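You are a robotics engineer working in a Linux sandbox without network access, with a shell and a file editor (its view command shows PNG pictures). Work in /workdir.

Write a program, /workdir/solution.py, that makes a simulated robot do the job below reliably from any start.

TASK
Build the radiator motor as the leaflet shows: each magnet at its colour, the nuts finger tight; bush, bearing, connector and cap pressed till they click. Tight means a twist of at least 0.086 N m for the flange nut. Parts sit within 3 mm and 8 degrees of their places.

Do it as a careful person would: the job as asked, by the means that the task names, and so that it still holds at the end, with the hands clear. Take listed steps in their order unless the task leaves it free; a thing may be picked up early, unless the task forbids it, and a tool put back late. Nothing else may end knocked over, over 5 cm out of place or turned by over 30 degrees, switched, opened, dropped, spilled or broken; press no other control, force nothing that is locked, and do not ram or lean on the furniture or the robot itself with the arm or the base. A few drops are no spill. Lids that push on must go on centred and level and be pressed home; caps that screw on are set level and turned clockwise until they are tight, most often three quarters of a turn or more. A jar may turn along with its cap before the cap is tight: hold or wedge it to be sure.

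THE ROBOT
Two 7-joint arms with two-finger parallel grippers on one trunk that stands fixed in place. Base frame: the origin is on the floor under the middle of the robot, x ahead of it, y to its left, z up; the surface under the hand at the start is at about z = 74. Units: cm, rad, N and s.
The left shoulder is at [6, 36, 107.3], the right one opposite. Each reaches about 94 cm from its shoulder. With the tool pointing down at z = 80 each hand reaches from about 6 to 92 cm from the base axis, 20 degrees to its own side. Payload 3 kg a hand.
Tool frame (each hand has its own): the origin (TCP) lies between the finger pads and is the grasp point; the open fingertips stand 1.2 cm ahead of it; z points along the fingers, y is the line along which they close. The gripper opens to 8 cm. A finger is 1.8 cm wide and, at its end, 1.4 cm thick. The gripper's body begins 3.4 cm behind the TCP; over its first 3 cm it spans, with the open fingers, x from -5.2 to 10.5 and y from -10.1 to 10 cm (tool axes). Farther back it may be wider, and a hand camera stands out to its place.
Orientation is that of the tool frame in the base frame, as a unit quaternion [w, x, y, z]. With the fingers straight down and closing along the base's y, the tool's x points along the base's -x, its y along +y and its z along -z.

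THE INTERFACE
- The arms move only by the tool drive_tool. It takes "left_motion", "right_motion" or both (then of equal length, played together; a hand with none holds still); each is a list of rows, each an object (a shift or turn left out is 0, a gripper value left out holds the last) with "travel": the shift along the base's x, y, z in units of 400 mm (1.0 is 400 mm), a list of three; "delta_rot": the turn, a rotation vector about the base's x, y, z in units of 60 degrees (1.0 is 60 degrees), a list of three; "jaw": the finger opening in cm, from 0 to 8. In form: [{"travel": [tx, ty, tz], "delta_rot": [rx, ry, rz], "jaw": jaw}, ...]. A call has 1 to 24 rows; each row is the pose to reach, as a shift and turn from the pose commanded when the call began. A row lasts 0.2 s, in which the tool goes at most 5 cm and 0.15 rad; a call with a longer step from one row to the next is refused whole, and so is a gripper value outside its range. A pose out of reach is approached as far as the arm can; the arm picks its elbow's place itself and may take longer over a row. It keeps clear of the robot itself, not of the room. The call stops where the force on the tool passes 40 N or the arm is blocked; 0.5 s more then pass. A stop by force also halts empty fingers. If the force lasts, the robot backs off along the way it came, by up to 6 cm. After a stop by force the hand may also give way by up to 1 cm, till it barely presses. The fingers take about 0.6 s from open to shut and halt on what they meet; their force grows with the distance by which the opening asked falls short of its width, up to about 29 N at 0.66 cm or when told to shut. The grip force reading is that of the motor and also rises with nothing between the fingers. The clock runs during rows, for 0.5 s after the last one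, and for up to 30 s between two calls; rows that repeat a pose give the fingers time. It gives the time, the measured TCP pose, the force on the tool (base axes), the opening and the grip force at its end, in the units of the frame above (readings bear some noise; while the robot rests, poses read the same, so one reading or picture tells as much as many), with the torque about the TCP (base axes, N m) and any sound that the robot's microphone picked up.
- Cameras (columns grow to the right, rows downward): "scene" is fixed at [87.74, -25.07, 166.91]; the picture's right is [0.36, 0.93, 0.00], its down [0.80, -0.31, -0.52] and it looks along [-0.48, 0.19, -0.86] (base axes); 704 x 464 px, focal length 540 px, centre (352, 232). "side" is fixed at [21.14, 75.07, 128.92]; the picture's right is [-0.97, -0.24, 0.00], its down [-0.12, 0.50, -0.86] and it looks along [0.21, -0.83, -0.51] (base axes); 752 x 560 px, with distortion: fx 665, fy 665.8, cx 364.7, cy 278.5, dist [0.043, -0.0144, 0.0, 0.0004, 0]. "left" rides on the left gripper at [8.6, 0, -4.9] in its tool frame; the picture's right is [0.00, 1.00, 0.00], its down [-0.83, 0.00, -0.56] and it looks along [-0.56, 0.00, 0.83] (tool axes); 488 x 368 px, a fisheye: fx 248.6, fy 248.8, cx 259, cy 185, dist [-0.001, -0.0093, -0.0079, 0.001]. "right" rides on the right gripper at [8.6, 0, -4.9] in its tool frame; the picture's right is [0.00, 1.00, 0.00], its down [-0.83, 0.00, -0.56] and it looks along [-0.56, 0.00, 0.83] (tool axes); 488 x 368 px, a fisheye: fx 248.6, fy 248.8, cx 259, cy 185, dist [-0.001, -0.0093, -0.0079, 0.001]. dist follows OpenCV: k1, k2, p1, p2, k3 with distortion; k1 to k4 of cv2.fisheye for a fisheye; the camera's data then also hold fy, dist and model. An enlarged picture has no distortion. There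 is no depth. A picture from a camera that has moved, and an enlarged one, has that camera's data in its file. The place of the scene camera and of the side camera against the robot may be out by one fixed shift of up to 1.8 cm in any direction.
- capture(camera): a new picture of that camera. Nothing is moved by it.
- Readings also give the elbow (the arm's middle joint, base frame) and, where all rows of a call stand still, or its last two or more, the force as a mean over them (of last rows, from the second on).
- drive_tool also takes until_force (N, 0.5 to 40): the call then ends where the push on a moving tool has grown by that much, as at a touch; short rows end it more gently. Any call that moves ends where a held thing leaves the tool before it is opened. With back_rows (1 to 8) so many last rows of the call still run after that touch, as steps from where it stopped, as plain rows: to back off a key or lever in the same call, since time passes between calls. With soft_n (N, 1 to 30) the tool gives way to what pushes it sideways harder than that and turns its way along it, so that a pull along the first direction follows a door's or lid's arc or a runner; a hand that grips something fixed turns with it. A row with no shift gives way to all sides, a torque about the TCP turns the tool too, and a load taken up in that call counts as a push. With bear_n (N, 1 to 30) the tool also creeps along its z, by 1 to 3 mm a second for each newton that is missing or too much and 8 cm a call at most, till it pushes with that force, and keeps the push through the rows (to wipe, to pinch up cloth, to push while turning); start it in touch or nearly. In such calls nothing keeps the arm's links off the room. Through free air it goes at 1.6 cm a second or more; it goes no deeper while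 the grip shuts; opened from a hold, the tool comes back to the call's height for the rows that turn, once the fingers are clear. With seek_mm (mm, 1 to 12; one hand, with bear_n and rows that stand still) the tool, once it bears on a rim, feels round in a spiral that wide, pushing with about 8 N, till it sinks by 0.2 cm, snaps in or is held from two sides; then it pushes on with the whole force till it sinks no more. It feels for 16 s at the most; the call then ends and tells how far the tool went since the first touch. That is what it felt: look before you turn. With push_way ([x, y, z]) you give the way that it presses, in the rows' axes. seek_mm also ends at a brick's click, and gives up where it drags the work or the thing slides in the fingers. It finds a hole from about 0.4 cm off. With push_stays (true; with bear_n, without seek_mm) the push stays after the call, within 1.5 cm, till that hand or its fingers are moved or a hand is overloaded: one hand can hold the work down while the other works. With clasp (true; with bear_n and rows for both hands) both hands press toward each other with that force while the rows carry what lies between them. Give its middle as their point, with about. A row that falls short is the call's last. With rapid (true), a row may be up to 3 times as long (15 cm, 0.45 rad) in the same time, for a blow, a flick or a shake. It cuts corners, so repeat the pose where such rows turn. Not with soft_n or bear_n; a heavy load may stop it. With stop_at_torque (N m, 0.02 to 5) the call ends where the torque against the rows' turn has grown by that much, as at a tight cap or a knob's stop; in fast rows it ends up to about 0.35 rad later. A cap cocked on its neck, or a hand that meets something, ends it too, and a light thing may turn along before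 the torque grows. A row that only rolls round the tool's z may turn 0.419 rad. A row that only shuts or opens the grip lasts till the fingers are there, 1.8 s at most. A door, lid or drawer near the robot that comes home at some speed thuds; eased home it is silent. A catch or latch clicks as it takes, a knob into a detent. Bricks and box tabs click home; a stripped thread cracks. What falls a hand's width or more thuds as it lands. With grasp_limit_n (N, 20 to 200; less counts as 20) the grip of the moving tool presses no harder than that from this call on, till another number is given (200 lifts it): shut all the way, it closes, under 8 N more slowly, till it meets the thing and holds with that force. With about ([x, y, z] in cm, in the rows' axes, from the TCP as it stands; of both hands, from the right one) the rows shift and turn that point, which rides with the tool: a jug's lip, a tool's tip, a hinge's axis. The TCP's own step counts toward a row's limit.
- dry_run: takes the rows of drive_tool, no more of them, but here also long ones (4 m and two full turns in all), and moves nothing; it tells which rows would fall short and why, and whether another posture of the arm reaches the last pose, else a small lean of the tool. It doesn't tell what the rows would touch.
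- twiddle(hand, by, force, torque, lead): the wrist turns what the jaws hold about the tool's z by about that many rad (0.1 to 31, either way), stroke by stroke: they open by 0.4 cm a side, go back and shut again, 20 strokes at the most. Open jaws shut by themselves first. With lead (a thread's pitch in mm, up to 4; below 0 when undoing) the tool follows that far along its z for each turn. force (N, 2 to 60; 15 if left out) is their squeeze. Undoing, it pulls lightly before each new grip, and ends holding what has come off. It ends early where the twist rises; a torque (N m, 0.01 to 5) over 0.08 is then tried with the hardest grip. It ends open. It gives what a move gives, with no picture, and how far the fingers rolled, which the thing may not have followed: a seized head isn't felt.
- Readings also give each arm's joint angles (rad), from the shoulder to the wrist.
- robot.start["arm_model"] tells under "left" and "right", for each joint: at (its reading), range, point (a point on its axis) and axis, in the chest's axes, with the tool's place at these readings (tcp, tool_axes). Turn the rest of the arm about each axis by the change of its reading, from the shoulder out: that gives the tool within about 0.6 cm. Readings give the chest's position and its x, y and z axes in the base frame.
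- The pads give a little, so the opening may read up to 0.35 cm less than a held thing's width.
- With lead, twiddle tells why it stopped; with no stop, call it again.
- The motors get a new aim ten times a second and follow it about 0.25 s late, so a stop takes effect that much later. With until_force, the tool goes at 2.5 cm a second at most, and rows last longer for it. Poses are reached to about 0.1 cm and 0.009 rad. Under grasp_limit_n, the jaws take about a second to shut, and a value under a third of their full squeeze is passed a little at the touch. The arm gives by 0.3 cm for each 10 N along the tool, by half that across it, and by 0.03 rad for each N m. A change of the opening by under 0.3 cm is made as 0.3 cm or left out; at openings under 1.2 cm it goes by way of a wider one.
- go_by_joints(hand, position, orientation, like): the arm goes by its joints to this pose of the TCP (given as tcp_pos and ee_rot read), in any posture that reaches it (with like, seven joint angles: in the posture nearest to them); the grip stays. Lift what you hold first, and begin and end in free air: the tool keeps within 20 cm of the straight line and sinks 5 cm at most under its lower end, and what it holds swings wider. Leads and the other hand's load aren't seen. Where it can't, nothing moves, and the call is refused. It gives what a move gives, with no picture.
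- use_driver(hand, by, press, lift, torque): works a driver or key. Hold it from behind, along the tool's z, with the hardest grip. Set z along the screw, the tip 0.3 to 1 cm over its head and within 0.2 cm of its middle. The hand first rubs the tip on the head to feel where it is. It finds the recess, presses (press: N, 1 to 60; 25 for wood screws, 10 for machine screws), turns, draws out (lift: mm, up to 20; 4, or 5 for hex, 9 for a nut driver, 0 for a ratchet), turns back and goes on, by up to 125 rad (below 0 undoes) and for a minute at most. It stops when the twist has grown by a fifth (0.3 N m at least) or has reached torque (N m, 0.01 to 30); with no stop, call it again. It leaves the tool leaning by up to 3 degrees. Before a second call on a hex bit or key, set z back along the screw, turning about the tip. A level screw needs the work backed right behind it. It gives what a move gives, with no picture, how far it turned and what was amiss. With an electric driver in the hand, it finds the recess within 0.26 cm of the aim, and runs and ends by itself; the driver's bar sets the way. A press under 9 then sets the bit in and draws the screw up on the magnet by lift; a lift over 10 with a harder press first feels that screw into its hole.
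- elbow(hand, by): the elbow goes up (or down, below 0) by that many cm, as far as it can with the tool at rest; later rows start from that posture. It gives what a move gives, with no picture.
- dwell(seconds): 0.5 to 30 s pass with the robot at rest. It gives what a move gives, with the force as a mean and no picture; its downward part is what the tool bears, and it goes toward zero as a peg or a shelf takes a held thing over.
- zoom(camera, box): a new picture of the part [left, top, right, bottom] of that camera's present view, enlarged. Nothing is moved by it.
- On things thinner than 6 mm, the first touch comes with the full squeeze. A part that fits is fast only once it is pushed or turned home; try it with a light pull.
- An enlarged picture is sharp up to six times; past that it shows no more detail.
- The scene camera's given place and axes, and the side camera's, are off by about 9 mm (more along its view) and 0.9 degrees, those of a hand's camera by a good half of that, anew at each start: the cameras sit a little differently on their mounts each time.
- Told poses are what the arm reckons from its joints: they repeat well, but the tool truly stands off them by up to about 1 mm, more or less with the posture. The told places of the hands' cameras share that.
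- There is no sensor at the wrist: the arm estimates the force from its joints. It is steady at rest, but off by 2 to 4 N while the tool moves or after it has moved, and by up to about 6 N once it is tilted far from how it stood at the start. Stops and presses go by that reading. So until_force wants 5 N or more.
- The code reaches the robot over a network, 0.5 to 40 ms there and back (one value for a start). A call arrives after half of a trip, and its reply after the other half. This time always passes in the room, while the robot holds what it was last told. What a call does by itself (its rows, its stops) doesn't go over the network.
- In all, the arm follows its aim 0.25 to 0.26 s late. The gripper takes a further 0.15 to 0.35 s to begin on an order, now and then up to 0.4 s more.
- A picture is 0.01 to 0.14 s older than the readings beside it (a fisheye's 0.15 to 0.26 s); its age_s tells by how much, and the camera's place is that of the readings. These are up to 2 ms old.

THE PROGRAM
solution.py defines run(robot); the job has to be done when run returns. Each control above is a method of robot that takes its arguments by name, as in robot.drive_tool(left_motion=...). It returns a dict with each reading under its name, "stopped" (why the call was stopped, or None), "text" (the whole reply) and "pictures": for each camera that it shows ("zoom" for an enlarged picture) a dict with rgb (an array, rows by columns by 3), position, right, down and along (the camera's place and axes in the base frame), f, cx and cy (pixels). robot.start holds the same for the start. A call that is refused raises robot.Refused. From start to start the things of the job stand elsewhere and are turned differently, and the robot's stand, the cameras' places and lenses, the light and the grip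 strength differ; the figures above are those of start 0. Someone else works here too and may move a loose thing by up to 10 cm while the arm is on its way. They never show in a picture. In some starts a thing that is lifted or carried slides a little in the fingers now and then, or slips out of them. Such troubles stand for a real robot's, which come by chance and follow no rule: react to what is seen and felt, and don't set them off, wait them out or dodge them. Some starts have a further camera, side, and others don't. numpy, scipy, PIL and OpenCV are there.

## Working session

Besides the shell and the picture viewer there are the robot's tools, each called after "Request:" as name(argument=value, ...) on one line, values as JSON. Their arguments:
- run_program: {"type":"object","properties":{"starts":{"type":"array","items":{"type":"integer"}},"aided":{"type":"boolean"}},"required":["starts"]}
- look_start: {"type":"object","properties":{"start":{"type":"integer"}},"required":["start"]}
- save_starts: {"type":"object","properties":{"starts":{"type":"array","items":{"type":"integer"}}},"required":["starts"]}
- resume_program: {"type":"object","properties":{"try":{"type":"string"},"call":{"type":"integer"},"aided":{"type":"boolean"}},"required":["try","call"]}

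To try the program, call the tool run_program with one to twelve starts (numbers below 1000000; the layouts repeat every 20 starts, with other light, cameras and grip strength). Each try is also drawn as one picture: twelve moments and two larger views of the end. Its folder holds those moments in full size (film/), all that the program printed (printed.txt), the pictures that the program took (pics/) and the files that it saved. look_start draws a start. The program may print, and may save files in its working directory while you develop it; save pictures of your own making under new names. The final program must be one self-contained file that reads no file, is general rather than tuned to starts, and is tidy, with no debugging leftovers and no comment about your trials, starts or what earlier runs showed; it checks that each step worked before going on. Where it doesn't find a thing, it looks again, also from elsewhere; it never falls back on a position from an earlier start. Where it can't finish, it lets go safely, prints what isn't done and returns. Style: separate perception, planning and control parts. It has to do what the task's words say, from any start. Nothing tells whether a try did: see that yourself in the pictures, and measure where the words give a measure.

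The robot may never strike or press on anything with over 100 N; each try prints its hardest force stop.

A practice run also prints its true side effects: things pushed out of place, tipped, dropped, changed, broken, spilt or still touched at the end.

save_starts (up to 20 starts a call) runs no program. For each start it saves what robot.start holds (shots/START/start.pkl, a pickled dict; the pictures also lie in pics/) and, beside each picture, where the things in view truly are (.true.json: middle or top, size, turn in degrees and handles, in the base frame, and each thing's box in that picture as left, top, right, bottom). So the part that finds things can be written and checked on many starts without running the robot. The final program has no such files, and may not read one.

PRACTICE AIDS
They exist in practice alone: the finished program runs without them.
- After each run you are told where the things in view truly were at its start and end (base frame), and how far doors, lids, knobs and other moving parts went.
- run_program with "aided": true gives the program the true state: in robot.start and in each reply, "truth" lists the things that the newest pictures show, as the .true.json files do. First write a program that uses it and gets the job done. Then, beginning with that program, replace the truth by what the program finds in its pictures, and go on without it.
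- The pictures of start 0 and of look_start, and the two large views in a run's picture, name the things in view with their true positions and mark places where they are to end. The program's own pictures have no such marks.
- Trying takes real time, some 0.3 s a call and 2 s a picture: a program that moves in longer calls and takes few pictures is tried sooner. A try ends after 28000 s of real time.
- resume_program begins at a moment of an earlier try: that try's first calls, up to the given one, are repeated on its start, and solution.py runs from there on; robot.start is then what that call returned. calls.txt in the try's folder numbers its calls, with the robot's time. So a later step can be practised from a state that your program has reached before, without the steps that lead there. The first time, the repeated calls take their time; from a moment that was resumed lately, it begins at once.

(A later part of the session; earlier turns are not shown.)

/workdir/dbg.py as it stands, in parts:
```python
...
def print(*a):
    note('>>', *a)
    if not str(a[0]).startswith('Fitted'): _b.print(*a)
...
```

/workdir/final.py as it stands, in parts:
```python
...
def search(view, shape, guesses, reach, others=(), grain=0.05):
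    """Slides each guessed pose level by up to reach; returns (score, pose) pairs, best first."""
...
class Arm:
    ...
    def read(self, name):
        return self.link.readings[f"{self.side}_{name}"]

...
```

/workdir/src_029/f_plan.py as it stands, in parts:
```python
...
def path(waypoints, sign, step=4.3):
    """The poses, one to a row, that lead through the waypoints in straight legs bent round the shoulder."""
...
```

View /workdir/runs/029_start154/film.png

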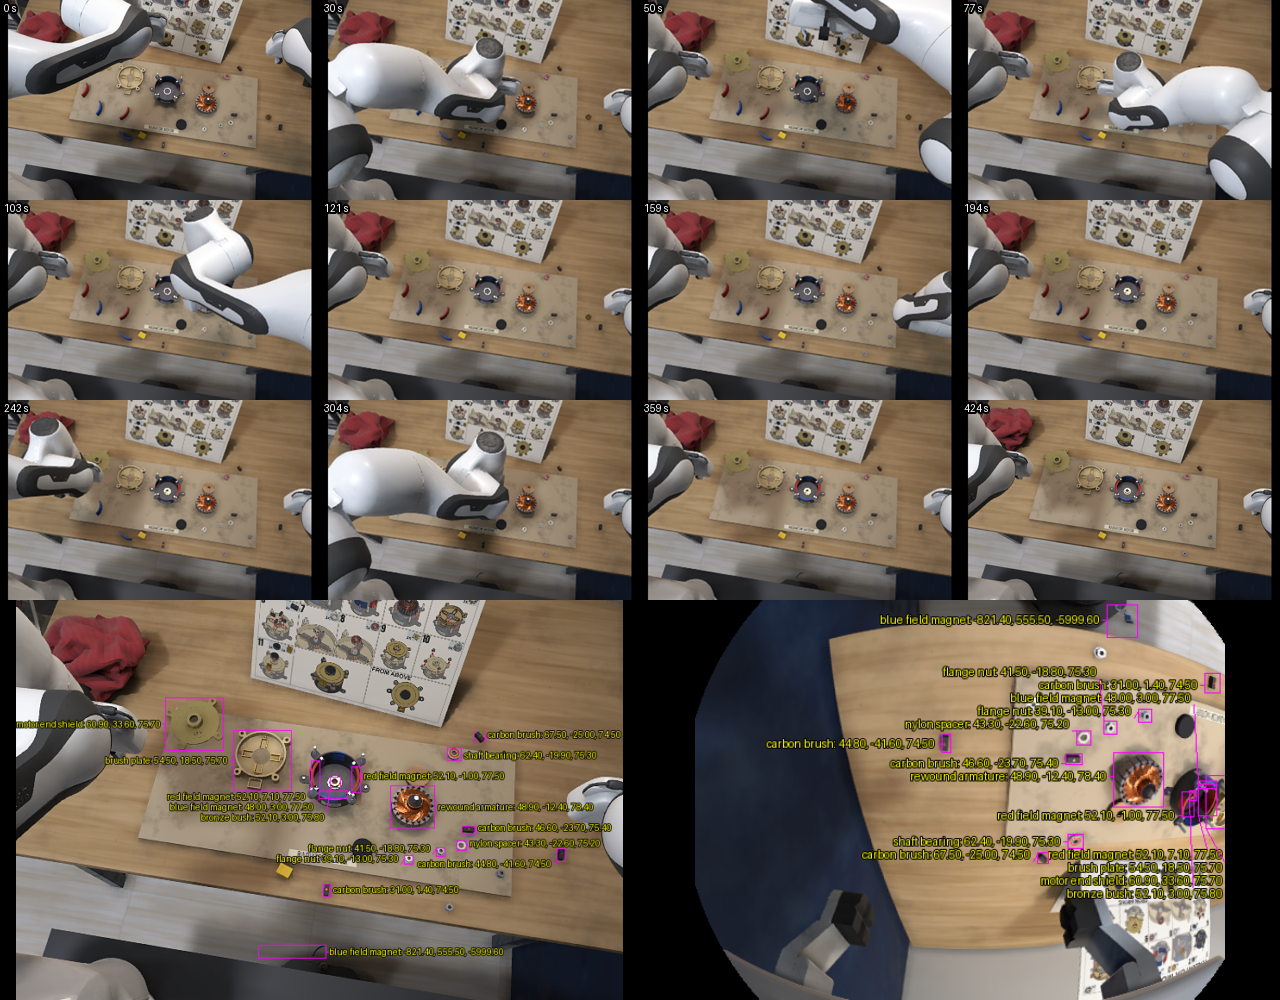

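View /workdir/runs/029_start159/film.png

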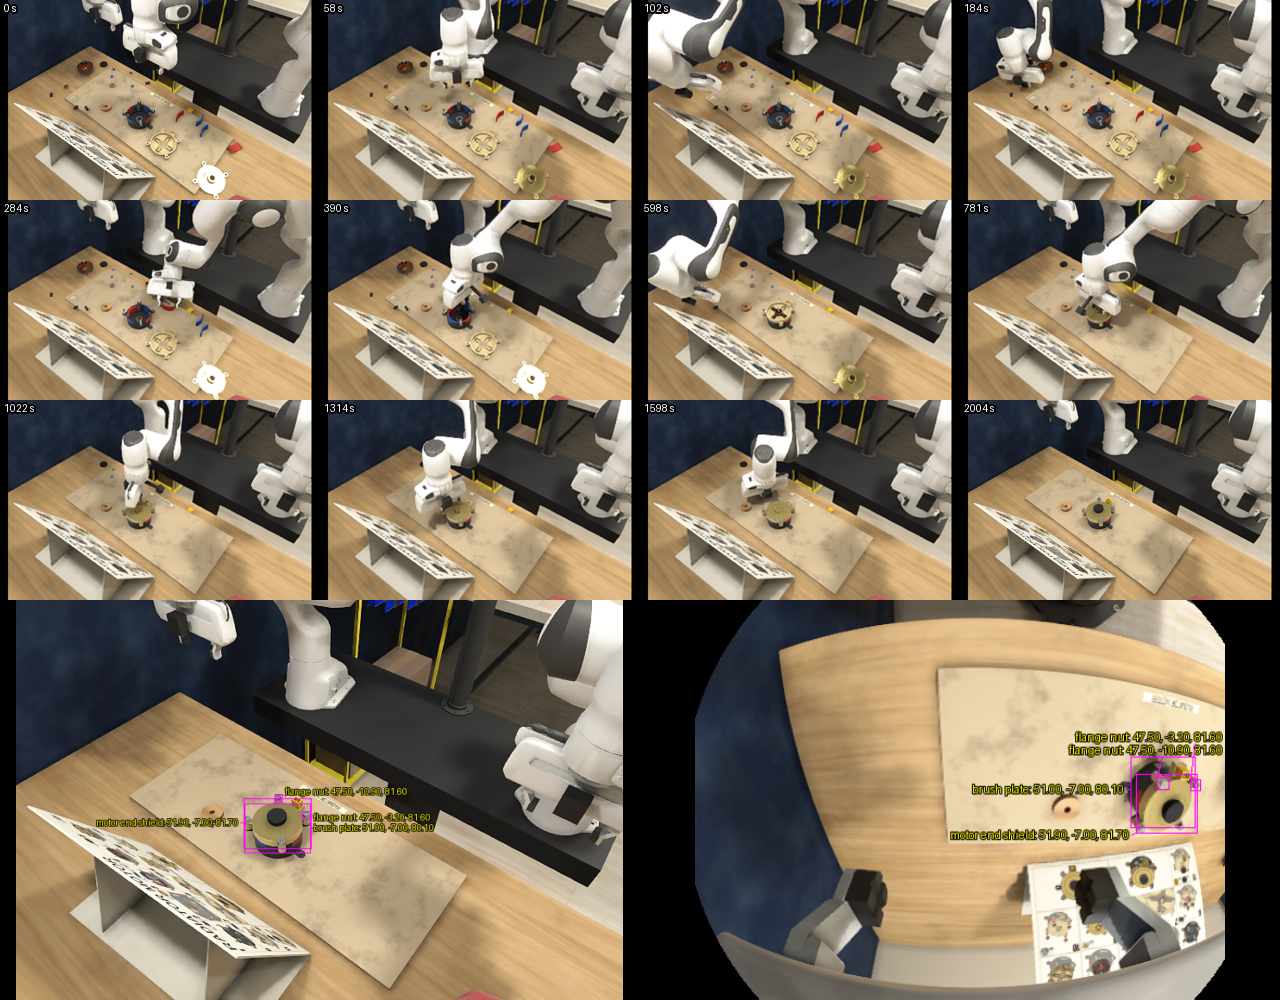

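```bash
cd /workdir; grep "bench" runs/029_start154/notes.txt; grep -n "def route" -A48 src/f_plan.py; grep -n "def sits" -A12 src/*.py; grep -n "CRUISE\|TABLE_FRONT\|FRONT" src/*.py
```

```text
[39 v11] bench [52.04  3.02 74.93  0.    0.    0.1 ] [71.23  3.92 74.48  0.    0.   -7.4 ] [-0.18  0.01  0.09] [1.5707963267948966, 4.71238898038469]
115:def route(start, target, opening, space, floor):
116-    """Three lists of poses clear of the obstacles: up, across at height floor or more, and down to the target."""
117-    def clear(waypoints):
118-        """Whether the hand has room all the way, once it is out of a tight place at the start."""
119-        had, last = space.room(waypoints[0], opening), space.room(waypoints[-1], opening)
120-        for T in path(waypoints, space.sign, 3):
121-            room = space.room(T, opening)
122-            if room < min(had, max(last, 0.07), 0.5) - 0.05:
123-                return False
124-            had = max(had, room)
125-        return True
126-
127-    def ramp(T, z):
128-        """From T straight up to height z, on the way slanting outwards if there is room to unfold the arm."""
129-        top = shifted(T, max(z - T[2, 3], 0) * Z)
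130-        slant = [shifted(T, min((top - T)[2, 3], 3) * Z), unfolded(top, space.sign, ROOMY)]
131-        if stretch(top, space.sign) < ROOMY - 0.5 and clear(slant):
132-            return [unfolded(slant[0], space.sign), slant[1]]
133-        return [unfolded(top, space.sign)]
134-
135-    for height, pull in ((0, 0), (0, 8), (6, 8), (12, 12), (20, 14)):
136-        z = max(floor + height, min(start[2, 3], target[2, 3]))
137-        up, down = ramp(start, z), ramp(target, z)[::-1]
138-        across = [up.pop(), down.pop(0)]
139-        if pull:
140-            across[1:1] = [shifted(T, -pull * X * (T[0, 3] > 45)) for T in across]
141-        if clear(across):
142-            return (path([start] + up + across[:1], space.sign), across[:1] + path(across, space.sign),
143-                    path(across[-1:] + down + [target], space.sign))
144-    return None
145-
146-
147-class Linkage:
148-    """An arm's joints. They follow the tool by the least motion, so the elbow drifts and has to be swung back."""
149-
150-    ELBOW_BULK = 15.5
151-    RESERVE = vec(0.07, 0.07, 0.07, -0.01, 0.07, 0.03, 0.07)  # kept from the joints' stops
152-    # The third joint rolls the upper arm. The further it is turned, the harder the elbow's way is to foresee.
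153-    MOST_ROLL, ROLLS = 1.1, (0, 0.35, -0.35, 0.7, -0.7, 1.0, -1.0)
154-    LEAST_SLANT = 0.07  # of the second joint; with less, the first and third are in line and the robot makes no swing
155-
156-    def __init__(self, model, chest, sign):
157-        self.joints = list(zip(np.array(model["point"]), unit(np.array(model["axis"])), model["at"]))
158-        self.low, self.high = np.transpose(model["range"])
159-        self.chest, self.tool, self.sign = chest, pose(model["tcp"], np.transpose(model["tool_axes"])), sign
160-
161-    def frames(self, angles):
162-        """The tool's pose, a point on each joint's axis, and these axes."""
163-        T, points, axes = self.chest, [], []
src/e_find.py:416:def sits(found, seat, slack):
src/e_find.py-417-    """Whether a fit shows a part in its seat; slack widens the limits, for a part that was felt to be fast."""
src/e_find.py-418-    offset = inverse(seat) @ found.pose
src/e_find.py-419-    return (found.match > 0.3 and np.abs(offset[:3, 3]).max() < 0.27 * slack
src/e_find.py-420-            and angle_between(offset[:3, 2], Z) < 7 * DEG * slack)
src/b_shapes.py:121:TABLE_HEIGHT, TABLE_FRONT, TABLE_RIGHT = 74.0, -23.5, -60.0
src/b_shapes.py:123:TABLE = Shape([block((TABLE_FRONT, 50), (TABLE_RIGHT, 80), (-9, -MAT_HEIGHT))], spacing=3)
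src/e_find.py:233:        self.open = (x > TABLE_FRONT + 0.3) & (x < 45) & (y > TABLE_RIGHT + 0.6) & (y < 70) & (self.rays[..., 2] < -0.3)
src/f_plan.py:10:CRUISE = 12  # the TCP's least height over the mat while it crosses the bench
src/f_plan.py:505:            if into_edge or bench.local(moved)[:, 0].min() < TABLE_FRONT + 1.5:
src/h_job.py:29:        return self.bench.housing[2, 3] + CRUISE if self.bench else self.BLIND_HEIGHT
```

```bash
cd /workdir; cat > t40.py <<'E'
import glob,re,numpy as np,os
rows=[]
for d in sorted(glob.glob('runs/0*_start*')):
    if not os.path.exists(d+'/notes.txt') or not os.path.exists(d+'/replies.txt'): continue
    notes=open(d+'/notes.txt').read().split('\n')
    ev=[(i,l) for i,l in enumerate(notes) if '>>' in l and 'left the tool' in l]
    if not ev: continue
    txt=open(d+'/replies.txt').read()
    calls={int(m[1:m.index(' ')]):m for m in re.split(r'\n(?=#\d+ )',txt) if m.startswith('#')}
    b=[l for l in notes if '] bench ' in l]
    hx=float(re.search(r'bench \[\s*([-\d.]+)',b[0]).group(1)) if b else np.nan
    for i,l in ev:
        n=int(l[1:l.index(' ')]); name=re.search(r'The (.*?) (did not|has to|was let)',l)
        name=name.group(1) if name else '?'
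        c=[calls[k] for k in range(n,n-4,-1) if k in calls and 'left the tool' in calls[k]]
        if not c: continue
        side='left' if '(left hand)' in c[0] else 'right'
        p=np.array(eval(re.search(side+r'_tcp_pos: (\[.*?\])',c[0]).group(1)))
        f=[]
        for m in notes[i+1:i+6]:
            if 'found' in m:
                f=[np.array(x.split(),float) for x in re.findall(name+r' \[(.*?)\]',m)]; break
        q=min(f,key=lambda v:np.hypot(*(v-p)[:2])) if f else None
        print(d[5:],name,'edge dist %.1f'%(p[0]-hx+23.5),'scatter',None if q is None else ((q-p)[:2].round(1), round(float(np.hypot(*(q-p)[:2])),1)))
E
python3 t40.py; sed -n 1,114p src/f_plan.py
```

```text
018_start40 spacer edge dist 11.3 scatter (array([0. , 0.2]), 0.2)
018_start40 bearing edge dist 30.3 scatter (array([ 2.7, -5.8]), 6.4)
020_start71 blue magnet edge dist 11.5 scatter (array([-4.1, -9.5]), 10.3)
020_start73 brush edge dist 31.5 scatter (array([ 1.8, -2.8]), 3.3)
020_start73 nut edge dist 19.2 scatter (array([ -5.4, -10.3]), 11.7)
020_start77 red magnet edge dist 20.3 scatter (array([0.8, 0.6]), 1.0)
020_start78 brush edge dist 10.3 scatter (array([-0.1, -1.1]), 1.1)
021_start95 blue magnet edge dist 11.7 scatter (array([2., 1.]), 2.2)
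022_start100 brush edge dist 11.5 scatter (array([2.9, 2.5]), 3.8)
022_start100 brush edge dist 25.9 scatter (array([1.3, 1.7]), 2.1)
022_start100 spacer edge dist 9.3 scatter (array([-1. ,  0.4]), 1.1)
022_start100 spacer edge dist 8.8 scatter (array([-0.5,  0.1]), 0.5)
022_start101 nut edge dist 16.2 scatter (array([-2.1, -3.3]), 3.9)
022_start101 nut edge dist 15.9 scatter (array([-1. , -1.4]), 1.7)
022_start101 nut edge dist 16.1 scatter (array([3. , 5.7]), 6.4)
022_start76 red magnet edge dist 12.0 scatter (array([-4.7, -2. ]), 5.1)
023_start103 bush edge dist 43.4 scatter (array([ 0.5, -0.8]), 0.9)
024_start122 brush edge dist 22.8 scatter (array([ -1.2, -19.4]), 19.5)
024_start122 nut edge dist 10.1 scatter (array([-0.9,  0.3]), 0.9)
024_start122 connector edge dist 22.3 scatter (array([ -2.5, -10. ]), 10.3)
024_start128 red magnet edge dist 23.4 scatter (array([-0.2, -0.1]), 0.3)
024_start130 shield edge dist 26.6 scatter (array([0.1, 0.3]), 0.3)
024_start130 cap edge dist 18.7 scatter (array([-1.1, -5.7]), 5.8)
024_start130 cap edge dist 19.8 scatter (array([-1.2, -5.9]), 6.0)
025_start131 bush edge dist 12.1 scatter (array([-1.5,  0.5]), 1.6)
025_start131 blue magnet edge dist 13.0 scatter (array([ 4.4, -3.4]), 5.5)
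025_start131 plate edge dist 27.2 scatter (array([-1.1, -3.1]), 3.3)
025_start134 armature edge dist 20.4 scatter (array([-0.2,  0. ]), 0.2)
025_start134 shield edge dist 32.8 scatter (array([-0.5, -0.1]), 0.5)
025_start134 nut edge dist 11.4 scatter (array([-0.9,  1.1]), 1.4)
025_start138 nut edge dist 12.5 scatter (array([-0.2, -0.1]), 0.3)
026_start147 brush edge dist 24.5 scatter (array([ 1. , -2.2]), 2.4)
027_start149 brush edge dist 25.5 scatter (array([ -5. , -35.9]), 36.3)
027_start151 red magnet edge dist 11.5 scatter (array([ 1.5, -1.3]), 2.0)
027_start156 red magnet edge dist 11.0 scatter (array([-0.5,  0.6]), 0.8)
027_start156 red magnet edge dist 11.7 scatter (array([1.7, 0.8]), 1.9)
027_start156 red magnet edge dist 12.6 scatter (array([ 0.5, -0.4]), 0.6)
027_start156 shield edge dist 31.3 scatter (array([0. , 0.1]), 0.1)
027_start156 connector edge dist 17.3 scatter (array([ 1.4, -9.6]), 9.7)
029_start154 blue magnet edge dist 3.8 scatter None
029_start169 blue magnet edge dist 11.6 scatter (array([-0.4, -1.9]), 1.9)
029_start169 plate edge dist 32.0 scatter (array([-5. ,  0.1]), 5.0)


# =============================================================================
# Planning: tool attitudes, reach, clearance and paths
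# =============================================================================

DOWN = np.diag([-1.0, 1.0, -1.0])
SHOULDERS = {sign: vec(6, 36 * sign, 107.3) for sign in (1, -1)}
NEAREST, ROOMY, FARTHEST = 22.5, 27.0, 70.5  # the wrist's least, easy and greatest distance from the shoulder
CRUISE = 12  # the TCP's least height over the mat while it crosses the bench
WIDE_OPEN = 8.0


def attitude(yaw, lean=0.0, roll=0.0):
    """The tool pointing down, turned by yaw; a positive lean lifts the camera's side."""
    return turn(yaw * Z) @ turn(lean * Y) @ turn(roll * X) @ DOWN


def easy_yaw(position, sign):
    """The yaw at which the last joint of the left (sign 1) or right (-1) arm is at mid range."""
    return heading(position - SHOULDERS[sign]) - sign * 45 * DEG


def wrist_angles(T, sign):
    """Yaw, lean and roll of a tool pose, with the yaw unwound as the last joint has it."""
    R, middle = T[:3, :3] @ DOWN, easy_yaw(T[:3, 3], sign)
    return vec(middle + wrap(heading(R[:, 0]) - middle), np.arctan2(-R[2, 0], np.hypot(*R[:2, 0])),
               np.arctan2(R[2, 1], R[2, 2]))


def strain(tool, sign):
    """How far towards its end stop the last joint is turned, from 0 to about 1."""
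    return abs(wrist_angles(tool, sign)[0] - easy_yaw(tool[:3, 3], sign)) / (160 * DEG)


def wrist(tool, sign):
    """The wrist's pose when the elbow is up."""
    up, behind = -tool[:3, 2], apply(tool, -20.7 * Z)
    left = unit(np.cross(up, behind - SHOULDERS[sign]))
    ahead = np.cross(left, up)
    return pose(behind - 8.8 * ahead, np.stack([ahead, left, up], 1))


def stretch(tool, sign):
    """The wrist's distance from the shoulder."""
    return np.linalg.norm(wrist(tool, sign)[:3, 3] - SHOULDERS[sign])


def in_reach(tool, sign, least=NEAREST):
    return least <= stretch(tool, sign) <= FARTHEST and strain(tool, sign) < 0.93 and tool[2, 2] < -0.3


def unfolded(tool, sign, least=NEAREST - 0.5):
    """The tool pose, pushed out level as far as the wrist is too near the shoulder."""
    span = wrist(tool, sign)[:3, 3] - SHOULDERS[sign]
    missing = np.sqrt(max(least ** 2 - span[2] ** 2, 0)) - np.hypot(*span[:2])
    return shifted(tool, max(missing, 0) * bearing(heading(span)))


def straight_line(start, target, sign, step, turn_step=0.13, ease=False):
    a, b = wrist_angles(start, sign), wrist_angles(target, sign)
    shift = (target - start)[:3, 3]
    count = int(np.ceil(max(np.linalg.norm(shift) / step, np.linalg.norm(b - a) / turn_step, 1)))
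    shares = list(np.arange(1, count + 1) / count)
    if ease and np.linalg.norm(shift) / count > 1:
        shares = [0.4 / count] + shares[:-1] + [1 - 0.35 / count, 1]
    return [pose(start[:3, 3] + s * shift, attitude(*(a + s * (b - a)))) for s in shares]


def path(waypoints, sign, step=4.3):
    """The poses, one to a row, that lead through the waypoints in straight legs bent round the shoulder."""
    poses = [waypoints[0]]
    for start, target in zip(waypoints, waypoints[1:]):
        if not np.allclose(start, target, atol=1e-3):
            least = np.clip(min(stretch(start, sign), stretch(target, sign)) - 0.2, NEAREST - 0.5, ROOMY)
            for T in straight_line(start, target, sign, step, ease=True):
                poses += straight_line(poses[-1], unfolded(T, sign, least), sign, 4.8, 0.14)
    return poses[1:]


class Space:
    """Obstacles, and the room that they leave to one arm's hand."""

    def __init__(self, bodies, sign):
        self.bodies = [(shape, inverse(T), apply(T, shape.points), apply(T, shape.middle)) for shape, T in bodies]
        self.sign = sign

    def gap(self, shape, T, limit):
        """The distance between the obstacles and a shape at T, if less than limit."""
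        points, centre = apply(T, shape.points), apply(T, shape.middle)
        for other, back, corners, middle in self.bodies:
            if np.linalg.norm(middle - centre) > other.radius + shape.radius + limit:
                continue
            near = points[np.linalg.norm(points - middle, axis=1) < other.radius + limit]
            if len(near):
                limit = min(limit, other.distance(apply(back, near)).min())
            near = corners[np.linalg.norm(corners - centre, axis=1) < shape.radius + limit]
            if len(near):
                limit = min(limit, shape.distance(apply(inverse(T), near)).min())
        return limit

    def distance(self, point):
        return min(shape.distance(apply(back, point)[None])[0] for shape, back, _, _ in self.bodies)

    def room(self, tool, opening, limit=0.6):
        """The least of the gaps at the fingers and, less a margin, at the hand's body and the wrist."""
        limit = self.gap(WRIST[self.sign], wrist(tool, self.sign), limit + 1) - 1
        limit = self.gap(HAND, tool, limit + 0.4) - 0.4
        return self.gap(fingers(opening), tool, limit)

    def hides(self, points, eye):
        return np.any([shape.hides(apply(back, points), apply(back, eye)) for shape, back, _, _ in self.bodies], axis=0)
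```

```bash
cd /workdir; grep -n "class Planner" src/f_plan.py; sed -n 290,520p src/f_plan.py
```

```text
394:class Planner:
        if tool[2, 3] >= floor and in_reach(tool, space.sign, ROOMY) and space.room(tool, WIDE_OPEN) >= 0.6:
            if not space.hides(marks, apply(tool, MOUNT[:3, 3])).any():
                yield tool
            elif len(hidden) < 25:
                hidden.append(tool)
            else:
                break
    yield from hidden


# =============================================================================
# Planning: seats and grips
# =============================================================================

class Grip:
    """A way to hold a part: the tool's pose in the part's frame and the width between the pads."""

    def __init__(self, tool, width, play=0.8):
        self.tool, self.width = tool, width
        self.opened, self.shut = max(width + play, 1.4), max(width - 1.2, 0)


def grips_from_above(height, width, angles, centre=(0, 0)):
    """Grips along the part's axis with the fingertips at that height above its base."""
    return [Grip(pose((*centre, height + TIP), attitude(a)), width) for a in angles]


ROUND = np.arange(24) * 15 * DEG
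HALVES = vec(0, np.pi)
GRIPS = {
    "bush": grips_from_above(0.57, 2.0, ROUND),
    "magnet": grips_from_above(2.25, 0.6, HALVES + np.pi / 2, (-0.04, 0)),
    "armature": grips_from_above(4.25, 2.8, ROUND),
    "plate": [grip for a in (0, np.pi / 2, -np.pi / 2)
              for grip in grips_from_above(0.95, 0.43, HALVES + a + np.pi / 2, 4.83 * bearing(a)[:2])],
    "brush": grips_from_above(0.6, 0.88, HALVES),
    "spacer": grips_from_above(0.17, 1.7, ROUND),
    "bearing": grips_from_above(0.2, 2.6, ROUND),
    "shield": grips_from_above(0.5, 3.22, ROUND),
    "nut": grips_from_above(0.27, 1.21, np.arange(6) * 60 * DEG),
    "cap": grips_from_above(0.2, 4.0, ROUND),
    "connector": grips_from_above(1.5, 1.97, HALVES),
}
SYMMETRY = {"plate": [0], "shield": [0], "magnet": [0], "brush": HALVES, "connector": HALVES}

# Heights over its seat at which a part first meets the motor, from which it is safely in, and at which it is let go;
# and the height down to which it keeps a little further from the motor's axis, to pass the commutator.
Way = collections.namedtuple("Way", "entry engaged release aside", defaults=[0.0, None])
WAYS = {
    "bush": Way(0.5, 0.36), "magnet": Way(3.25, 1.6, 1.15), "armature": Way(2.7, 1.1), "plate": Way(2.75, 0.4),
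    "brush": Way(1.2, 0.25, 0, 0.85), "spacer": Way(1.57, 0.5), "bearing": Way(0.97, 0.6), "shield": Way(1.3, 0.3),
    "nut": Way(0.91, 0.74), "cap": Way(0.8, 0.66), "connector": Way(0.9, 0.68),
}
SNAP_FITS = ("bush", "bearing", "cap", "connector")
SOFT = ("cap",)
# The tilt (degrees) from which a part that is let go safely falls onto its base; 24 for all else.
TOPPLE = {"magnet": 13, "nut": 40, "bush": 40, "spacer": 40, "bearing": 40, "cap": 40}
FLANGES = {"nut": 0.15}  # how much higher the fingertips have to stay so as not to close on a flange


def leaflet_steps(red_marks):
    """The leaflet's steps in their order: a part's name and the seats, in the housing's frame, that it fills."""
    pockets = {a: spin(a) @ pose((MAGNET_CENTRE, 0, LEDGE)) for a in QUARTERS}
    return [("bush", [pose(FLOOR * Z)]),
            ("red magnet", [seat for a, seat in pockets.items() if a in red_marks]),
            ("blue magnet", [seat for a, seat in pockets.items() if a not in red_marks]),
            ("armature", [pose(FLOOR * Z)]),
            ("plate", [pose(RIM * Z)]),
            ("brush", [spin(a) @ pose((BRUSH_CENTRE, 0, 4.68)) for a in QUARTERS]),
            ("spacer", [pose(5.8 * Z)]),
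            ("bearing", [pose(6.42 * Z)]),
            ("shield", [pose(5.98 * Z)]),
            ("nut", [pose(stud + 6.25 * Z) for stud in STUDS]),
            ("cap", [pose(6.8 * Z)]),
            ("connector", [pose((SOCKET, 0, 4.7))])]


def pinches(thing):
    """Other ways to hold a part, in its frame: the closing axis, the width and the points that the pads may touch."""
    low, high = thing.shape.points.min(0), thing.shape.points.max(0)
    steps = np.linspace(0.1, 0.9, 7)
    if thing.kind in ("brush", "connector"):
        for k, axis in enumerate((X, Y, Z)):
            shares = np.array([np.insert(pair, k, 0.5) for pair in itertools.product(steps, steps)])
            yield axis, (high - low)[k], low + shares * (high - low)
    elif thing.kind in ("bush", "spacer", "bearing", "nut", "cap"):
        across, tipped = np.cross(Z, thing.pose[2, :3]), thing.tilt > 60 * DEG
        line = np.linspace(0.05, 0.95, 9)[:, None] * high[2] * Z
        for axis in [unit(across)] if tipped and np.linalg.norm(across) > 0.5 else map(bearing, ROUND[:12]):
            yield axis, 2 * high[0] if tipped else GRIPS[thing.kind][0].width, line
    else:
        for grip in GRIPS[thing.kind][::2]:
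            tips = apply(grip.tool, TIP * Z)
            yield grip.tool[:3, 1], grip.width, tips + np.linspace(-0.1, min(high[2] - tips[2], 1.1), 9)[:, None] * Z
    if thing.kind == "magnet" and thing.tilt > 45 * DEG:
        # From end to end with the fingers level, though it may lie rocked; the lower end is the harder to reach.
        up = unit(thing.pose[2, :3] * (1, 1, 0))
        line = -0.62 * X - abs(high[1] * up[1]) * up + np.linspace(0.3, 2.58, 17)[:, None] * Z
        yield np.cross(Z, up), 2 * high[1] * abs(up[0]), line
        for a in (0, 0.2, -0.2, 0.4, -0.4):
            patch = [r * bearing(a + d) for r in (4.25, 4.45, 4.65) for d in 0.22 * (steps - 0.5)]
            yield Z, 2.88, patch + vec(-MAGNET_CENTRE, 0, 1.44)


class Planner:
    """Chooses grips and places for one arm, with the bench as it stands but for one thing."""

    def __init__(self, bench, thing, sign):
        self.bench, self.thing, self.sign = bench, thing, sign
        self.space, self.ground = Space(bench.bodies(thing), sign), Space(bench.ground(), sign)

    def merit(self, tool, opening):
        """How good a pose is for the hand to come down to and work at; None if it cannot."""
        approach = [tool @ pose(-back * Z) for back in (0, 1.2, 3.5)]
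        if not all(in_reach(T, self.sign) for T in approach[::2]) or self.ground.room(tool, opening, 0.1) < 0.07:
            return None
        room = 0.6
        for T in approach:
            room = self.space.room(T, opening, room)
            if room < 0.03:
                return None
        folded = max(ROOMY - stretch(approach[-1], self.sign), 0) / (ROOMY - NEAREST)
        return room - 0.3 * strain(tool, self.sign) ** 2 - 0.4 * folded ** 2

    def fits(self, tool, opening):
        """Whether the hand is clear of everything else at a pose, if only just."""
        return min(self.ground.room(tool, opening), self.space.room(tool, opening)) > 0

    def seatings(self, seats, grip):
        """(merit, pose in the housing's frame, seat's index) for the ways in which the part may take a seat."""
        kind = self.thing.kind
        lift = pose(WAYS[kind].release * Z)
        poses = [(seat @ spin(a), k) for k, seat in enumerate(seats) for a in SYMMETRY.get(kind, ROUND)]
        return ranked((self.merit(self.bench.housing @ T @ lift @ grip.tool, grip.width + 0.5), T, k) for T, k in poses)

    def direct_grips(self, seats):
        """(merit, grip) for the grips that both take the part as it lies and bring it to a seat."""
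        options, seatings = [], None
        for grip in GRIPS[self.thing.kind]:
            tool = self.thing.pose @ grip.tool
            merit = self.merit(tool, grip.opened)
            if merit is not None:
                if seatings is None or self.thing.kind in ("plate", "shield", "magnet"):
                    seatings = self.seatings(seats, grip)
                if seatings:
                    options.append((merit + 0.5 * seatings[0][0] - abs(tool[2, 1]), grip))
        return ranked(options)

    def tipping_grips(self):
        """(merit, grip, lean and TCP height at letting go) for standing the part up, or at least moving it."""
        thing = self.thing
        floor = apply(thing.pose, thing.shape.points)[:, 2].min()
        floor = min(self.bench.level(thing.middle), floor + 0.1) + FLANGES.get(thing.kind, 0)
        rises = (0, 0.3, MAT_HEIGHT) if -4 < self.bench.mat_depth(thing.middle) < 1 else (0, 0.3)
        options = [(2.0, grip, 0.0, grip.tool[2, 3] + 0.05) for grip in GRIPS[thing.kind]]
        for (axis, width, touch), side in itertools.product(pinches(thing), (1, -1)):
            closing, touch = side * thing.pose[:3, :3] @ axis, apply(thing.pose, touch)
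            if abs(closing[2]) > 0.37:
                continue
            level = attitude(heading(closing) - np.pi / 2)
            leans = release_leans(width)
            for lean in vec(-32, -28, -24, -16, -8, 0, 8, 16, 24, 32, 40, 48) * DEG:
                R = turn(lean * closing) @ turn_between(level[:, 1], closing) @ level
                for tool, cover in pad_places(R, touch, floor + least_height(R, width), rises):
                    merit, *release = self.release(inverse(tool) @ thing.pose, leans)
                    if merit is not None and in_reach(tool, self.sign):
                        options.append((merit + 3 * min(cover, 0.6) - 0.3 * lean ** 2,
                                        Grip(inverse(thing.pose) @ tool, width), *release))
        checked = []
        for merit, grip, *release in ranked(options):
            if sum(np.allclose(grip.tool[:3, :3], other[1].tool[:3, :3]) for other in checked) > 1:
                continue
            grip = self.straddling(grip)
            room = grip and self.merit(thing.pose @ grip.tool, grip.opened)
            if room is not None:
                checked.append((merit + room, grip, *release))
                if len(checked) == 40:
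                    break
        return ranked(checked)

    def straddling(self, grip):
        """The grip with the fingers open so wide that they pass the part itself on their way in; None if they can't."""
        itself = Space([(self.thing.shape, pose())], self.sign)
        for play in (0.8, 1.8, 2.8):
            wide = Grip(grip.tool, grip.width, play)
            if all(itself.gap(fingers(wide.opened), grip.tool @ pose(-back * Z), 0.2) > least
                   for back, least in ((0, 0.03), (0.8, 0.1), (1.6, 0.1), (2.4, 0.1))):
                return wide if wide.opened <= WIDE_OPEN else None
        return None

    def release(self, inside, leans):
        """(merit, lean, TCP height) for letting go of the part so that it comes to rest as upright as can be."""
        options = []
        for lean, R, lowest in leans:
            tilt = np.arccos(np.clip(R[2] @ inside[:3, 2], -1, 1))
            if self.thing.kind in REVERSIBLE:
                tilt = min(tilt, np.pi - tilt)
            quarters = round(tilt / (np.pi / 2))
            safe = TOPPLE.get(self.thing.kind, 24)
            left = abs(tilt / DEG - 90 * quarters) / (min(safe, 24) if quarters else safe)
            if left < 1:
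                resting = depth_below(R @ inside[:3, :3], self.thing.shape.points) - R[2] @ inside[:3, 3] + 0.05
                drop = max(lowest - resting, 0)
                options.append((-10 * quarters - left ** 2 - (drop / 0.5) ** 2 - 0.3 * lean ** 2, lean, resting + drop))
        return (ranked(options) or [(None,)])[0]

    def shoves(self):
        """(merit, first and last tool pose) for pushing the part to where it lies more freely."""
        thing, bench, options = self.thing, self.bench, []
        points, itself = apply(thing.pose, thing.shape.points), Space([(thing.shape, thing.pose)], self.sign)
        depth, beside_mat = bench.mat_depth(points).max(), points[:, 2].min() < bench.housing[2, 3] - 0.2
        inward = bearing(heading(apply(bench.housing, (-6, 18 * self.sign, 0)) - thing.middle))
        for way in map(bearing, ROUND):
            moved = points + 3 * way
            into_edge = beside_mat and bench.mat_depth(moved).max() > depth + 0.2
            if into_edge or bench.local(moved)[:, 0].min() < TABLE_FRONT + 1.5:
                continue
            gaps = [self.space.gap(thing.shape, shifted(thing.pose, far * way), 3) for far in (0, 1, 3)]
            gain = gaps[2] + min(np.abs(bench.mat_depth(moved)).min(), 2) + 0.7 * way @ inward
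            contact = thing.middle + ((points - thing.middle) @ way).min() * way
            for lean, yaw in itertools.product(vec(0, 20, -20, 40) * DEG, heading(way) + np.array(QUARTERS)):
                R = attitude(yaw, lean)
                finger = fingers(0).points @ R.T
                bottom = finger[:, 2].min()
                front = (finger[finger[:, 2] < bottom + 1] @ way).max()
                first = pose((*(contact - (front + 0.6) * way)[:2], points[:, 2].min() + 0.2 - bottom), R)
                if self.merit(first, 0) is None and beside_mat and np.ptp(points[:, 2]) > MAT_HEIGHT + 0.5:
                    first = shifted(first, MAT_HEIGHT * Z)
                last = shifted(first, 3.6 * way)
                merits = self.merit(first, 0), self.merit(last, 0)
                if None not in merits and min(gaps[1:]) > gaps[0] - 0.1 and itself.room(first, 0) > 0.1:
```

```bash
cd /workdir; sed -n 1,260p src/g_arm.py; grep -n "class Bench" -A95 src/d_know.py src/e_find.py | cut -d- -f3- | head -130
```

```text
# =============================================================================
# Control: one arm
# =============================================================================

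STIFFNESS = 32  # N per cm, along the tool


class Trouble(Exception):
    """A step did not work out."""


class Link:
    """The robot's controls, keeping the newest readings."""

    def __init__(self, robot):
        self.robot, self.readings = robot, robot.start
        self.snaps = 0

    def call(self, control, **arguments):
        try:
            reply = getattr(self.robot, control)(**arguments)
        except self.robot.Refused as refusal:
            raise Trouble(f"{control} was refused: {refusal}") from refusal
        if "left_tcp_pos" in reply:
            self.readings = reply
        self.snaps += bool(re.search("heard:.*(snap|click)", reply["text"]))
        return reply


class Arm:
    """Moves one hand and takes pictures with its camera."""

    def __init__(self, link, side):
        self.link, self.side = link, side
        self.sign = 1 if side == "left" else -1
        self.lens = link.readings["pictures"].get(side) or link.call("capture", camera=side)["pictures"][side]
        chest = pose(link.readings["chest position"], np.transpose(link.readings["chest axes"]))
        self.linkage = Linkage(link.robot.start["arm_model"][side], chest, self.sign)
        self.mount = MOUNT
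        self.offset = np.zeros(3)  # from the told TCP to the one that the camera's told place implies
        self.bias = np.zeros(3)  # from this arm's reckoning to the frame shared by both arms
        self.trail = []  # the poses along which the last trip ended

    def read(self, name):
        return self.link.readings[f"{self.side}_{name}"]

    @property
    def tool(self):
        w, x, y, z = self.read("ee_rot")
        return pose(self.read("tcp_pos") + self.offset + self.bias, Rotation.from_quat([x, y, z, w]).as_matrix())

    @property
    def yaw(self):
        return wrist_angles(self.tool, self.sign)[0]

    @property
    def angles(self):
        return np.array(self.read("joint angles"))

    @property
    def opening(self):
        return self.read("opening")

    @property
    def force(self):
        return np.array(self.read("force"))

    def rows(self, poses, start, jaw=None):
        rows, before = [], np.zeros(3)
        for T in poses:
            twist = turn_of(T[:3, :3] @ start[:3, :3].T)
            before = min((twist, twist - 2 * np.pi * unit(twist)), key=lambda t: np.linalg.norm(t - before))
            rows.append({"travel": ((T - start)[:3, 3] / 40).tolist(), "delta_rot": (before / (60 * DEG)).tolist()})
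        return {f"{self.side}_motion": rows if jaw is None else [dict(row, jaw=float(jaw)) for row in rows]}

    def follow(self, poses, jaw=None, **options):
        """Drives through the poses, one to a row; returns why it was stopped, if it was."""
        start = self.tool
        for first in range(0, len(poses), 24):
            chunk = poses[first:first + 24]
            stopped = self.link.call("drive_tool", **self.rows(chunk, start, jaw), **options)["stopped"]
            if stopped:
                return stopped
            start = chunk[-1]
        return None

    def move(self, *targets, jaw=None):
        """Goes through free air along straight legs and comes to rest at the last target."""
        self.go(path((self.tool,) + targets, self.sign) or [targets[-1]], jaw)

    def go(self, poses, jaw=None):
        """Goes through free air along the poses and comes to rest at the last one."""
        target = poses[-1]
        stopped = self.follow(straight_line(self.tool, poses[0], self.sign, 3.0, 0.1) + poses[1:] + [target], jaw)
        if stopped:
            raise Trouble(f"the {self.side} arm was stopped: {stopped}")
        if self.error(target)[0] > 0.25:
            self.follow(straight_line(self.tool, target, self.sign, 1.0), until_force=10)
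        distance, angle = self.error(target)
        if distance > 1.0 or angle > 0.1:
            raise Trouble(f"the {self.side} arm fell short by {distance:.1f} cm and {angle:.2f} rad")

    def retrace(self):
        """Goes back along the trail, from its present height on."""
        height, poses, self.trail = self.tool[2, 3], self.trail[::-1], []
        self.go(list(itertools.dropwhile(lambda T: T[2, 3] < height - 0.2, poses)) or poses[-1:])

    def swing(self, tool, posture):
        """Goes by the joints to a tool pose, in the posture nearest to the given one."""
        x, y, z, w = Rotation.from_matrix(tool[:3, :3]).as_quat().tolist()
        self.link.call("go_by_joints", hand=self.side, position=(tool[:3, 3] - self.offset - self.bias).tolist(),
                       orientation=[w, x, y, z], like=posture.tolist())
        note("swung", self.side, self.read("elbow"), self.angles, self.angles - posture, np.round(self.error(tool), 2))

    def unwind(self, angle):
        """Rolls the tool about its z till the last joint is back near that angle."""
        axis = self.linkage.frames(self.angles)[2][6]
        by = 0.85 * (angle - self.angles[6]) * np.sign(axis @ self.tool[:3, 2])
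        self.follow([self.tool @ spin(a) for a in np.linspace(0, by, int(abs(by) / 0.25) + 2)[1:]])

    def error(self, target):
        return (np.linalg.norm((target - self.tool)[:3, 3]),
                np.linalg.norm(turn_of(target[:3, :3] @ self.tool[:3, :3].T)))

    def settle(self, target, tolerance=0.035, tries=4):
        """Works off what is left between the tool and a target close by."""
        for k in range(tries):
            shift = (target - self.tool)[:3, 3]
            twist = turn_of(target[:3, :3] @ self.tool[:3, :3].T)
            if np.hypot(*shift[:2]) < tolerance and abs(shift[2]) < 2 * tolerance and np.linalg.norm(twist) < 0.007:
                break
            self.follow([nudged(self.tool, np.r_[shift, twist] * (0.8 if k else 1.0))])

    def creep(self, shift, speed=1.5, force=8):
        """Moves slowly by shift until something resists; returns whether the whole way was made."""
        start, length = self.tool, np.linalg.norm(shift)
        count = int(np.ceil(length / (0.2 * speed))) or 1
        stopped = self.follow([shifted(start, shift * (k + 1) / count) for k in range(count)], until_force=force)
        return not stopped and (self.tool - start)[:3, 3] @ unit(shift) > length - 0.2

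    def press(self, force, **options):
        """Pushes along the fingers with that force for a moment."""
        self.follow([self.tool] * 8, bear_n=force, **options)

    def relieve(self):
        """Takes back the push that is still stored in the arm's give."""
        if self.force[2] > 5:
            self.follow([shifted(self.tool, (self.force[2] - 3) / STIFFNESS * Z)])

    def grip(self, opening):
        self.follow([self.tool] * 2, jaw=opening)

    def grasp(self, opening):
        """Closes the fingers gently till they meet a part, then at full strength."""
        for limit in (20, 200):
            self.follow([self.tool] * 2, jaw=opening, grasp_limit_n=limit)

    def reaches(self, *targets):
        """Whether the arm could go through these poses from where it stands."""
        poses = []
        for start, target in zip((self.tool,) + targets, targets):
            poses += straight_line(start, target, self.sign, 60, 1.5)
        return "fall short" not in self.link.call("dry_run", **self.rows(poses[:24], self.tool))["text"]

    def look(self, point, half):
        """An enlarged picture that reaches half (cm) to all sides of a point."""
        local = apply(inverse(self.tool @ self.mount), point)
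        angle = angle_between(local, Z)
        middle = vec(self.lens["cx"], self.lens["cy"]) + self.lens["f"] * angle * unit(local[:2])
        height, width = self.lens["rgb"].shape[:2]
        reach = np.clip(self.lens["f"] * np.arctan(half / np.linalg.norm(local)), 30, height / 2)
        middle = np.clip(middle, 12, (width - 12, height - 12))
        box = np.clip(np.r_[middle - reach, middle + reach], 0, (width, height, width, height))
        picture = self.link.call("zoom", camera=self.side, box=box.tolist())["pictures"]["zoom"]
        view = View(picture, self.mount, self.opening, self.bias)
        self.offset += 0.6 * (view.tool - self.tool)[:3, 3]
        return view
src/d_know.py:38:class Bench:
    """The housing, the parts built into it (in its frame), the leaflet and the things that lie about."""

    def __init__(self, housing, leaflet):
        self.housing, self.leaflet = housing, leaflet
        self.built = [Thing("housing", pose())]
        self.loose = []
        self.puzzles = []  # places of things that stood out but were not recognised

    def unbuilt(self, name):
        """How many parts of that name are not built in yet."""
        return COUNTS.get(name, 1) - sum(thing.name == name for thing in self.built)

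    def doubt_surplus(self):
        """Where more things go by a name than there can be, turns the least certain into puzzles."""
        for name in {thing.name for thing in self.loose}:
            namesakes = ranked((thing.score, thing) for thing in self.loose if thing.name == name)
            for _, thing in namesakes[self.unbuilt(name):]:
                self.loose.remove(thing)
                self.puzzles.append(thing.middle)

    def motor(self):
        return Group((thing.shape, thing.pose) for thing in self.built)

    def local(self, points):
        return apply(inverse(self.housing), points)

    def mat_depth(self, points):
        """How far points lie inside the mat's outline; negative outside."""
        x, y, _ = np.moveaxis(self.local(points), -1, 0)
        return np.min([x - MAT_X[0], MAT_X[1] - x, y - MAT_Y[0], MAT_Y[1] - y], axis=0)

    def level(self, points):
        """The height of the mat or the table under points."""
        return self.housing[2, 3] - MAT_HEIGHT * (self.mat_depth(points) < 0)

    def on_motor(self, thing):
        points = self.local(apply(thing.pose, thing.shape.points))
        return flat_distance(thing.middle, self.housing[:3, 3]) < 7.5 and points[:, 2].min() > 0.2

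    def ground(self):
        return [(TABLE, self.housing), (MAT, self.housing)]

    def fixtures(self):
        """What stays where it is, as (shape, pose) pairs."""
        return ([(thing.shape, self.housing @ thing.pose) for thing in self.built]
                + [(LEAFLET, self.leaflet), (CLOTH, self.housing), (WALL, self.housing)])

    def bodies(self, without=None):
        """Everything that stands on the table or beside it, as (shape, pose) pairs."""
        return self.fixtures() + [(thing.shape, thing.pose) for thing in self.loose if thing is not without]

    def near(self, point, reach, without=None):
        """The bodies that may come within reach of a point."""
        return [(shape, T) for shape, T in self.bodies(without)
                if flat_distance(apply(T, shape.middle), point) < reach + min(shape.radius, 9)]
```

```bash
cd /workdir; cat runs/0[12]*/notes.txt | grep twiddle | grep -o "'stopped:[^']*'" | sort | uniq -c; cat runs/02*/notes.txt | grep "twiddle 0.15" | grep -c stopped;  cat runs/02*/notes.txt | grep -c "twiddle 0.15"; cat ed.py; cat mk.sh final.sh t12.sh; cat dbg.py | head -80
```

```text
      1 'stopped: the force on the tool passed its limit at 40 N (the readings are from after the stop); the commanded pose is now the measured one'
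      6 'stopped: the jaws are shut, and hold nothing'
    323 'stopped: the twist at the wrist rose to the torque asked for'
97
194
def sub(f,a,b,n=1):
    f='/workdir/src/'+f if '/' not in f else f
    s=open(f).read(); assert s.count(a)>=1,(f,a); open(f,'w').write(s.replace(a,b,n))
def cut(f,a,b,new):
    f='/workdir/src/'+f if '/' not in f else f
    s=open(f).read(); i=s.index(a); j=s.index(b,i) if b else len(s); open(f,'w').write(s[:i]+new+s[j:])
cat src/*.py dbg.py $1 > solution.py; python3 -c "import solution"
cat src/*.py | grep -v -E '^ *note(_[a-z]+)?\(' > final.py
python3 - <<'P'
import ast,re
s=open('final.py').read(); t=ast.parse(s)
print(len(s.splitlines()),'lines; longest',max(map(len,s.splitlines())))
names=[n.id for n in ast.walk(t) if isinstance(n,ast.Name) and isinstance(n.ctx,ast.Load)]+[n.attr for n in ast.walk(t) if isinstance(n,ast.Attribute) and isinstance(n.ctx,ast.Load)]
defs=[n.name for n in ast.walk(t) if isinstance(n,(ast.FunctionDef,ast.ClassDef))]+[n.id for n in ast.walk(t) if isinstance(n,ast.Name) and isinstance(n.ctx,ast.Store)]+[n.attr for n in ast.walk(t) if isinstance(n,ast.Attribute) and isinstance(n.ctx,ast.Store)]
print('unused',sorted({d for d in defs if d not in names}))
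for f in ast.walk(t):
    if isinstance(f,ast.FunctionDef):
        L={n.id for n in ast.walk(f) if isinstance(n,ast.Name) and isinstance(n.ctx,ast.Load)}
        S={n.id for n in ast.walk(f) if isinstance(n,ast.Name) and isinstance(n.ctx,ast.Store)}|{a.arg for a in f.args.args}|{n.name for n in ast.walk(f) if isinstance(n,ast.ExceptHandler) and n.name}
        if S-L-{'_','self'}: print('local unused',f.name,S-L-{'_','self'})
import builtins
known=set(defs)|set(dir(builtins))|{a.arg for n in ast.walk(t) if isinstance(n,ast.arguments) for a in n.args+[x for x in (n.vararg,n.kwarg) if x]}|{(a.asname or a.name) for n in ast.walk(t) if isinstance(n,(ast.Import,ast.ImportFrom)) for a in n.names}|{n.name for n in ast.walk(t) if isinstance(n,ast.ExceptHandler)}
print('undefined',{n.id for n in ast.walk(t) if isinstance(n,ast.Name)}-known)
P
python3 -c "import final"
(python3 t12.py 20 21 22 23 24 > /tmp/a.txt 2>&1 & python3 t12.py 25 26 27 28 29 > /tmp/b.txt 2>&1; wait); cat /tmp/a.txt /tmp/b.txt | grep -v "^stand up" | cut -c1-200 | awk '/^no way/{c++; if(c>2) next} !/^no way/{if(c>2) print "  ..." c; c=0} {print}'


# ---- development hooks ----
import pickle as _pk, time as _tm
np.set_printoptions(suppress=True, linewidth=220, precision=2)
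_VIEWS = []
_look, _call = Arm.look, Link.call
def _look2(self, point, half):
    v = _look(self, point, half)
    import sys
    v.number = len(_VIEWS)
    _VIEWS.append(dict(v._picture, rgb=cv2.imencode('.png',v._picture['rgb'])[1], truth=Link.last.get('truth'), hand=self.side, tag=sys._getframe(1).f_code.co_name, opening=self.opening, mount=self.mount, bias=self.bias.copy(), point=np.array(point), call=Link.count))
    with open('views.pks', 'ab') as f: _pk.dump(_VIEWS[-1], f)
    _VIEWS[-1] = None
    return v
Link.count = 0; Link.last = {}
def _call2(self, control, **a):
    r = _call(self, control, **a); Link.count += 1; Link.last = r
    with open('replies.txt', 'a') as f:
        f.write(f"#{Link.count} {control} { {k: (v if 'motion' not in k else (len(v), np.round(np.array(v[-1]['travel'])*40,2).tolist(), v[-1].get('jaw'))) for k, v in a.items()} }\n{r['text']}\n")
    return r
_vinit = View.__init__
def _vinit2(self, picture, *a, **k): _vinit(self, picture, *a, **k); self._picture = picture
View.__init__ = _vinit2
Arm.look, Link.call = _look2, _call2
def show(T): return np.r_[T[:3,3],turn_of(T[:3,:3])/DEG].round(2)
import builtins as _b
def note(*a):
    with open('notes.txt', 'a') as f: _b.print(f'[{Link.count} v{len(_VIEWS)-1}]', *a, file=f)
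def print(*a):
    note('>>', *a)
    if not str(a[0]).startswith('Fitted'): _b.print(*a)
def extra(r): return [l for l in r['text'].split('\n') if not l.startswith(('left_','right_','chest','t:')) and 'joints allow' not in l]
def note_rivals(r): pass
_run = run
def run(robot):
    t0 = _tm.process_time()
    try: _run(robot)
    finally:
        import resource
        note('cpu', round(_tm.process_time() - t0), 't', Link.last.get('t'), 'MB', resource.getrusage(resource.RUSAGE_SELF).ru_maxrss // 1024)
def note_drift(arm, foreseen, onward):
    d = np.linalg.norm(arm.linkage.frames(foreseen)[1][3] - arm.linkage.frames(arm.angles)[1][3])
    if onward is None and d > 1.5: note('drift', arm.side, round(d, 1), arm.angles, foreseen)
def note_leap(lift, arm, target):
    if lift: note('leap', lift, arm.side, target[:3,3].round(), (wrist_angles(target, arm.sign) / DEG).round())
_build = Builder.build
def _build2(self):
    try: _build(self)
    except Exception:
        import traceback
        note('TRACE', traceback.format_exc()); raise
Builder.build = _build2
```

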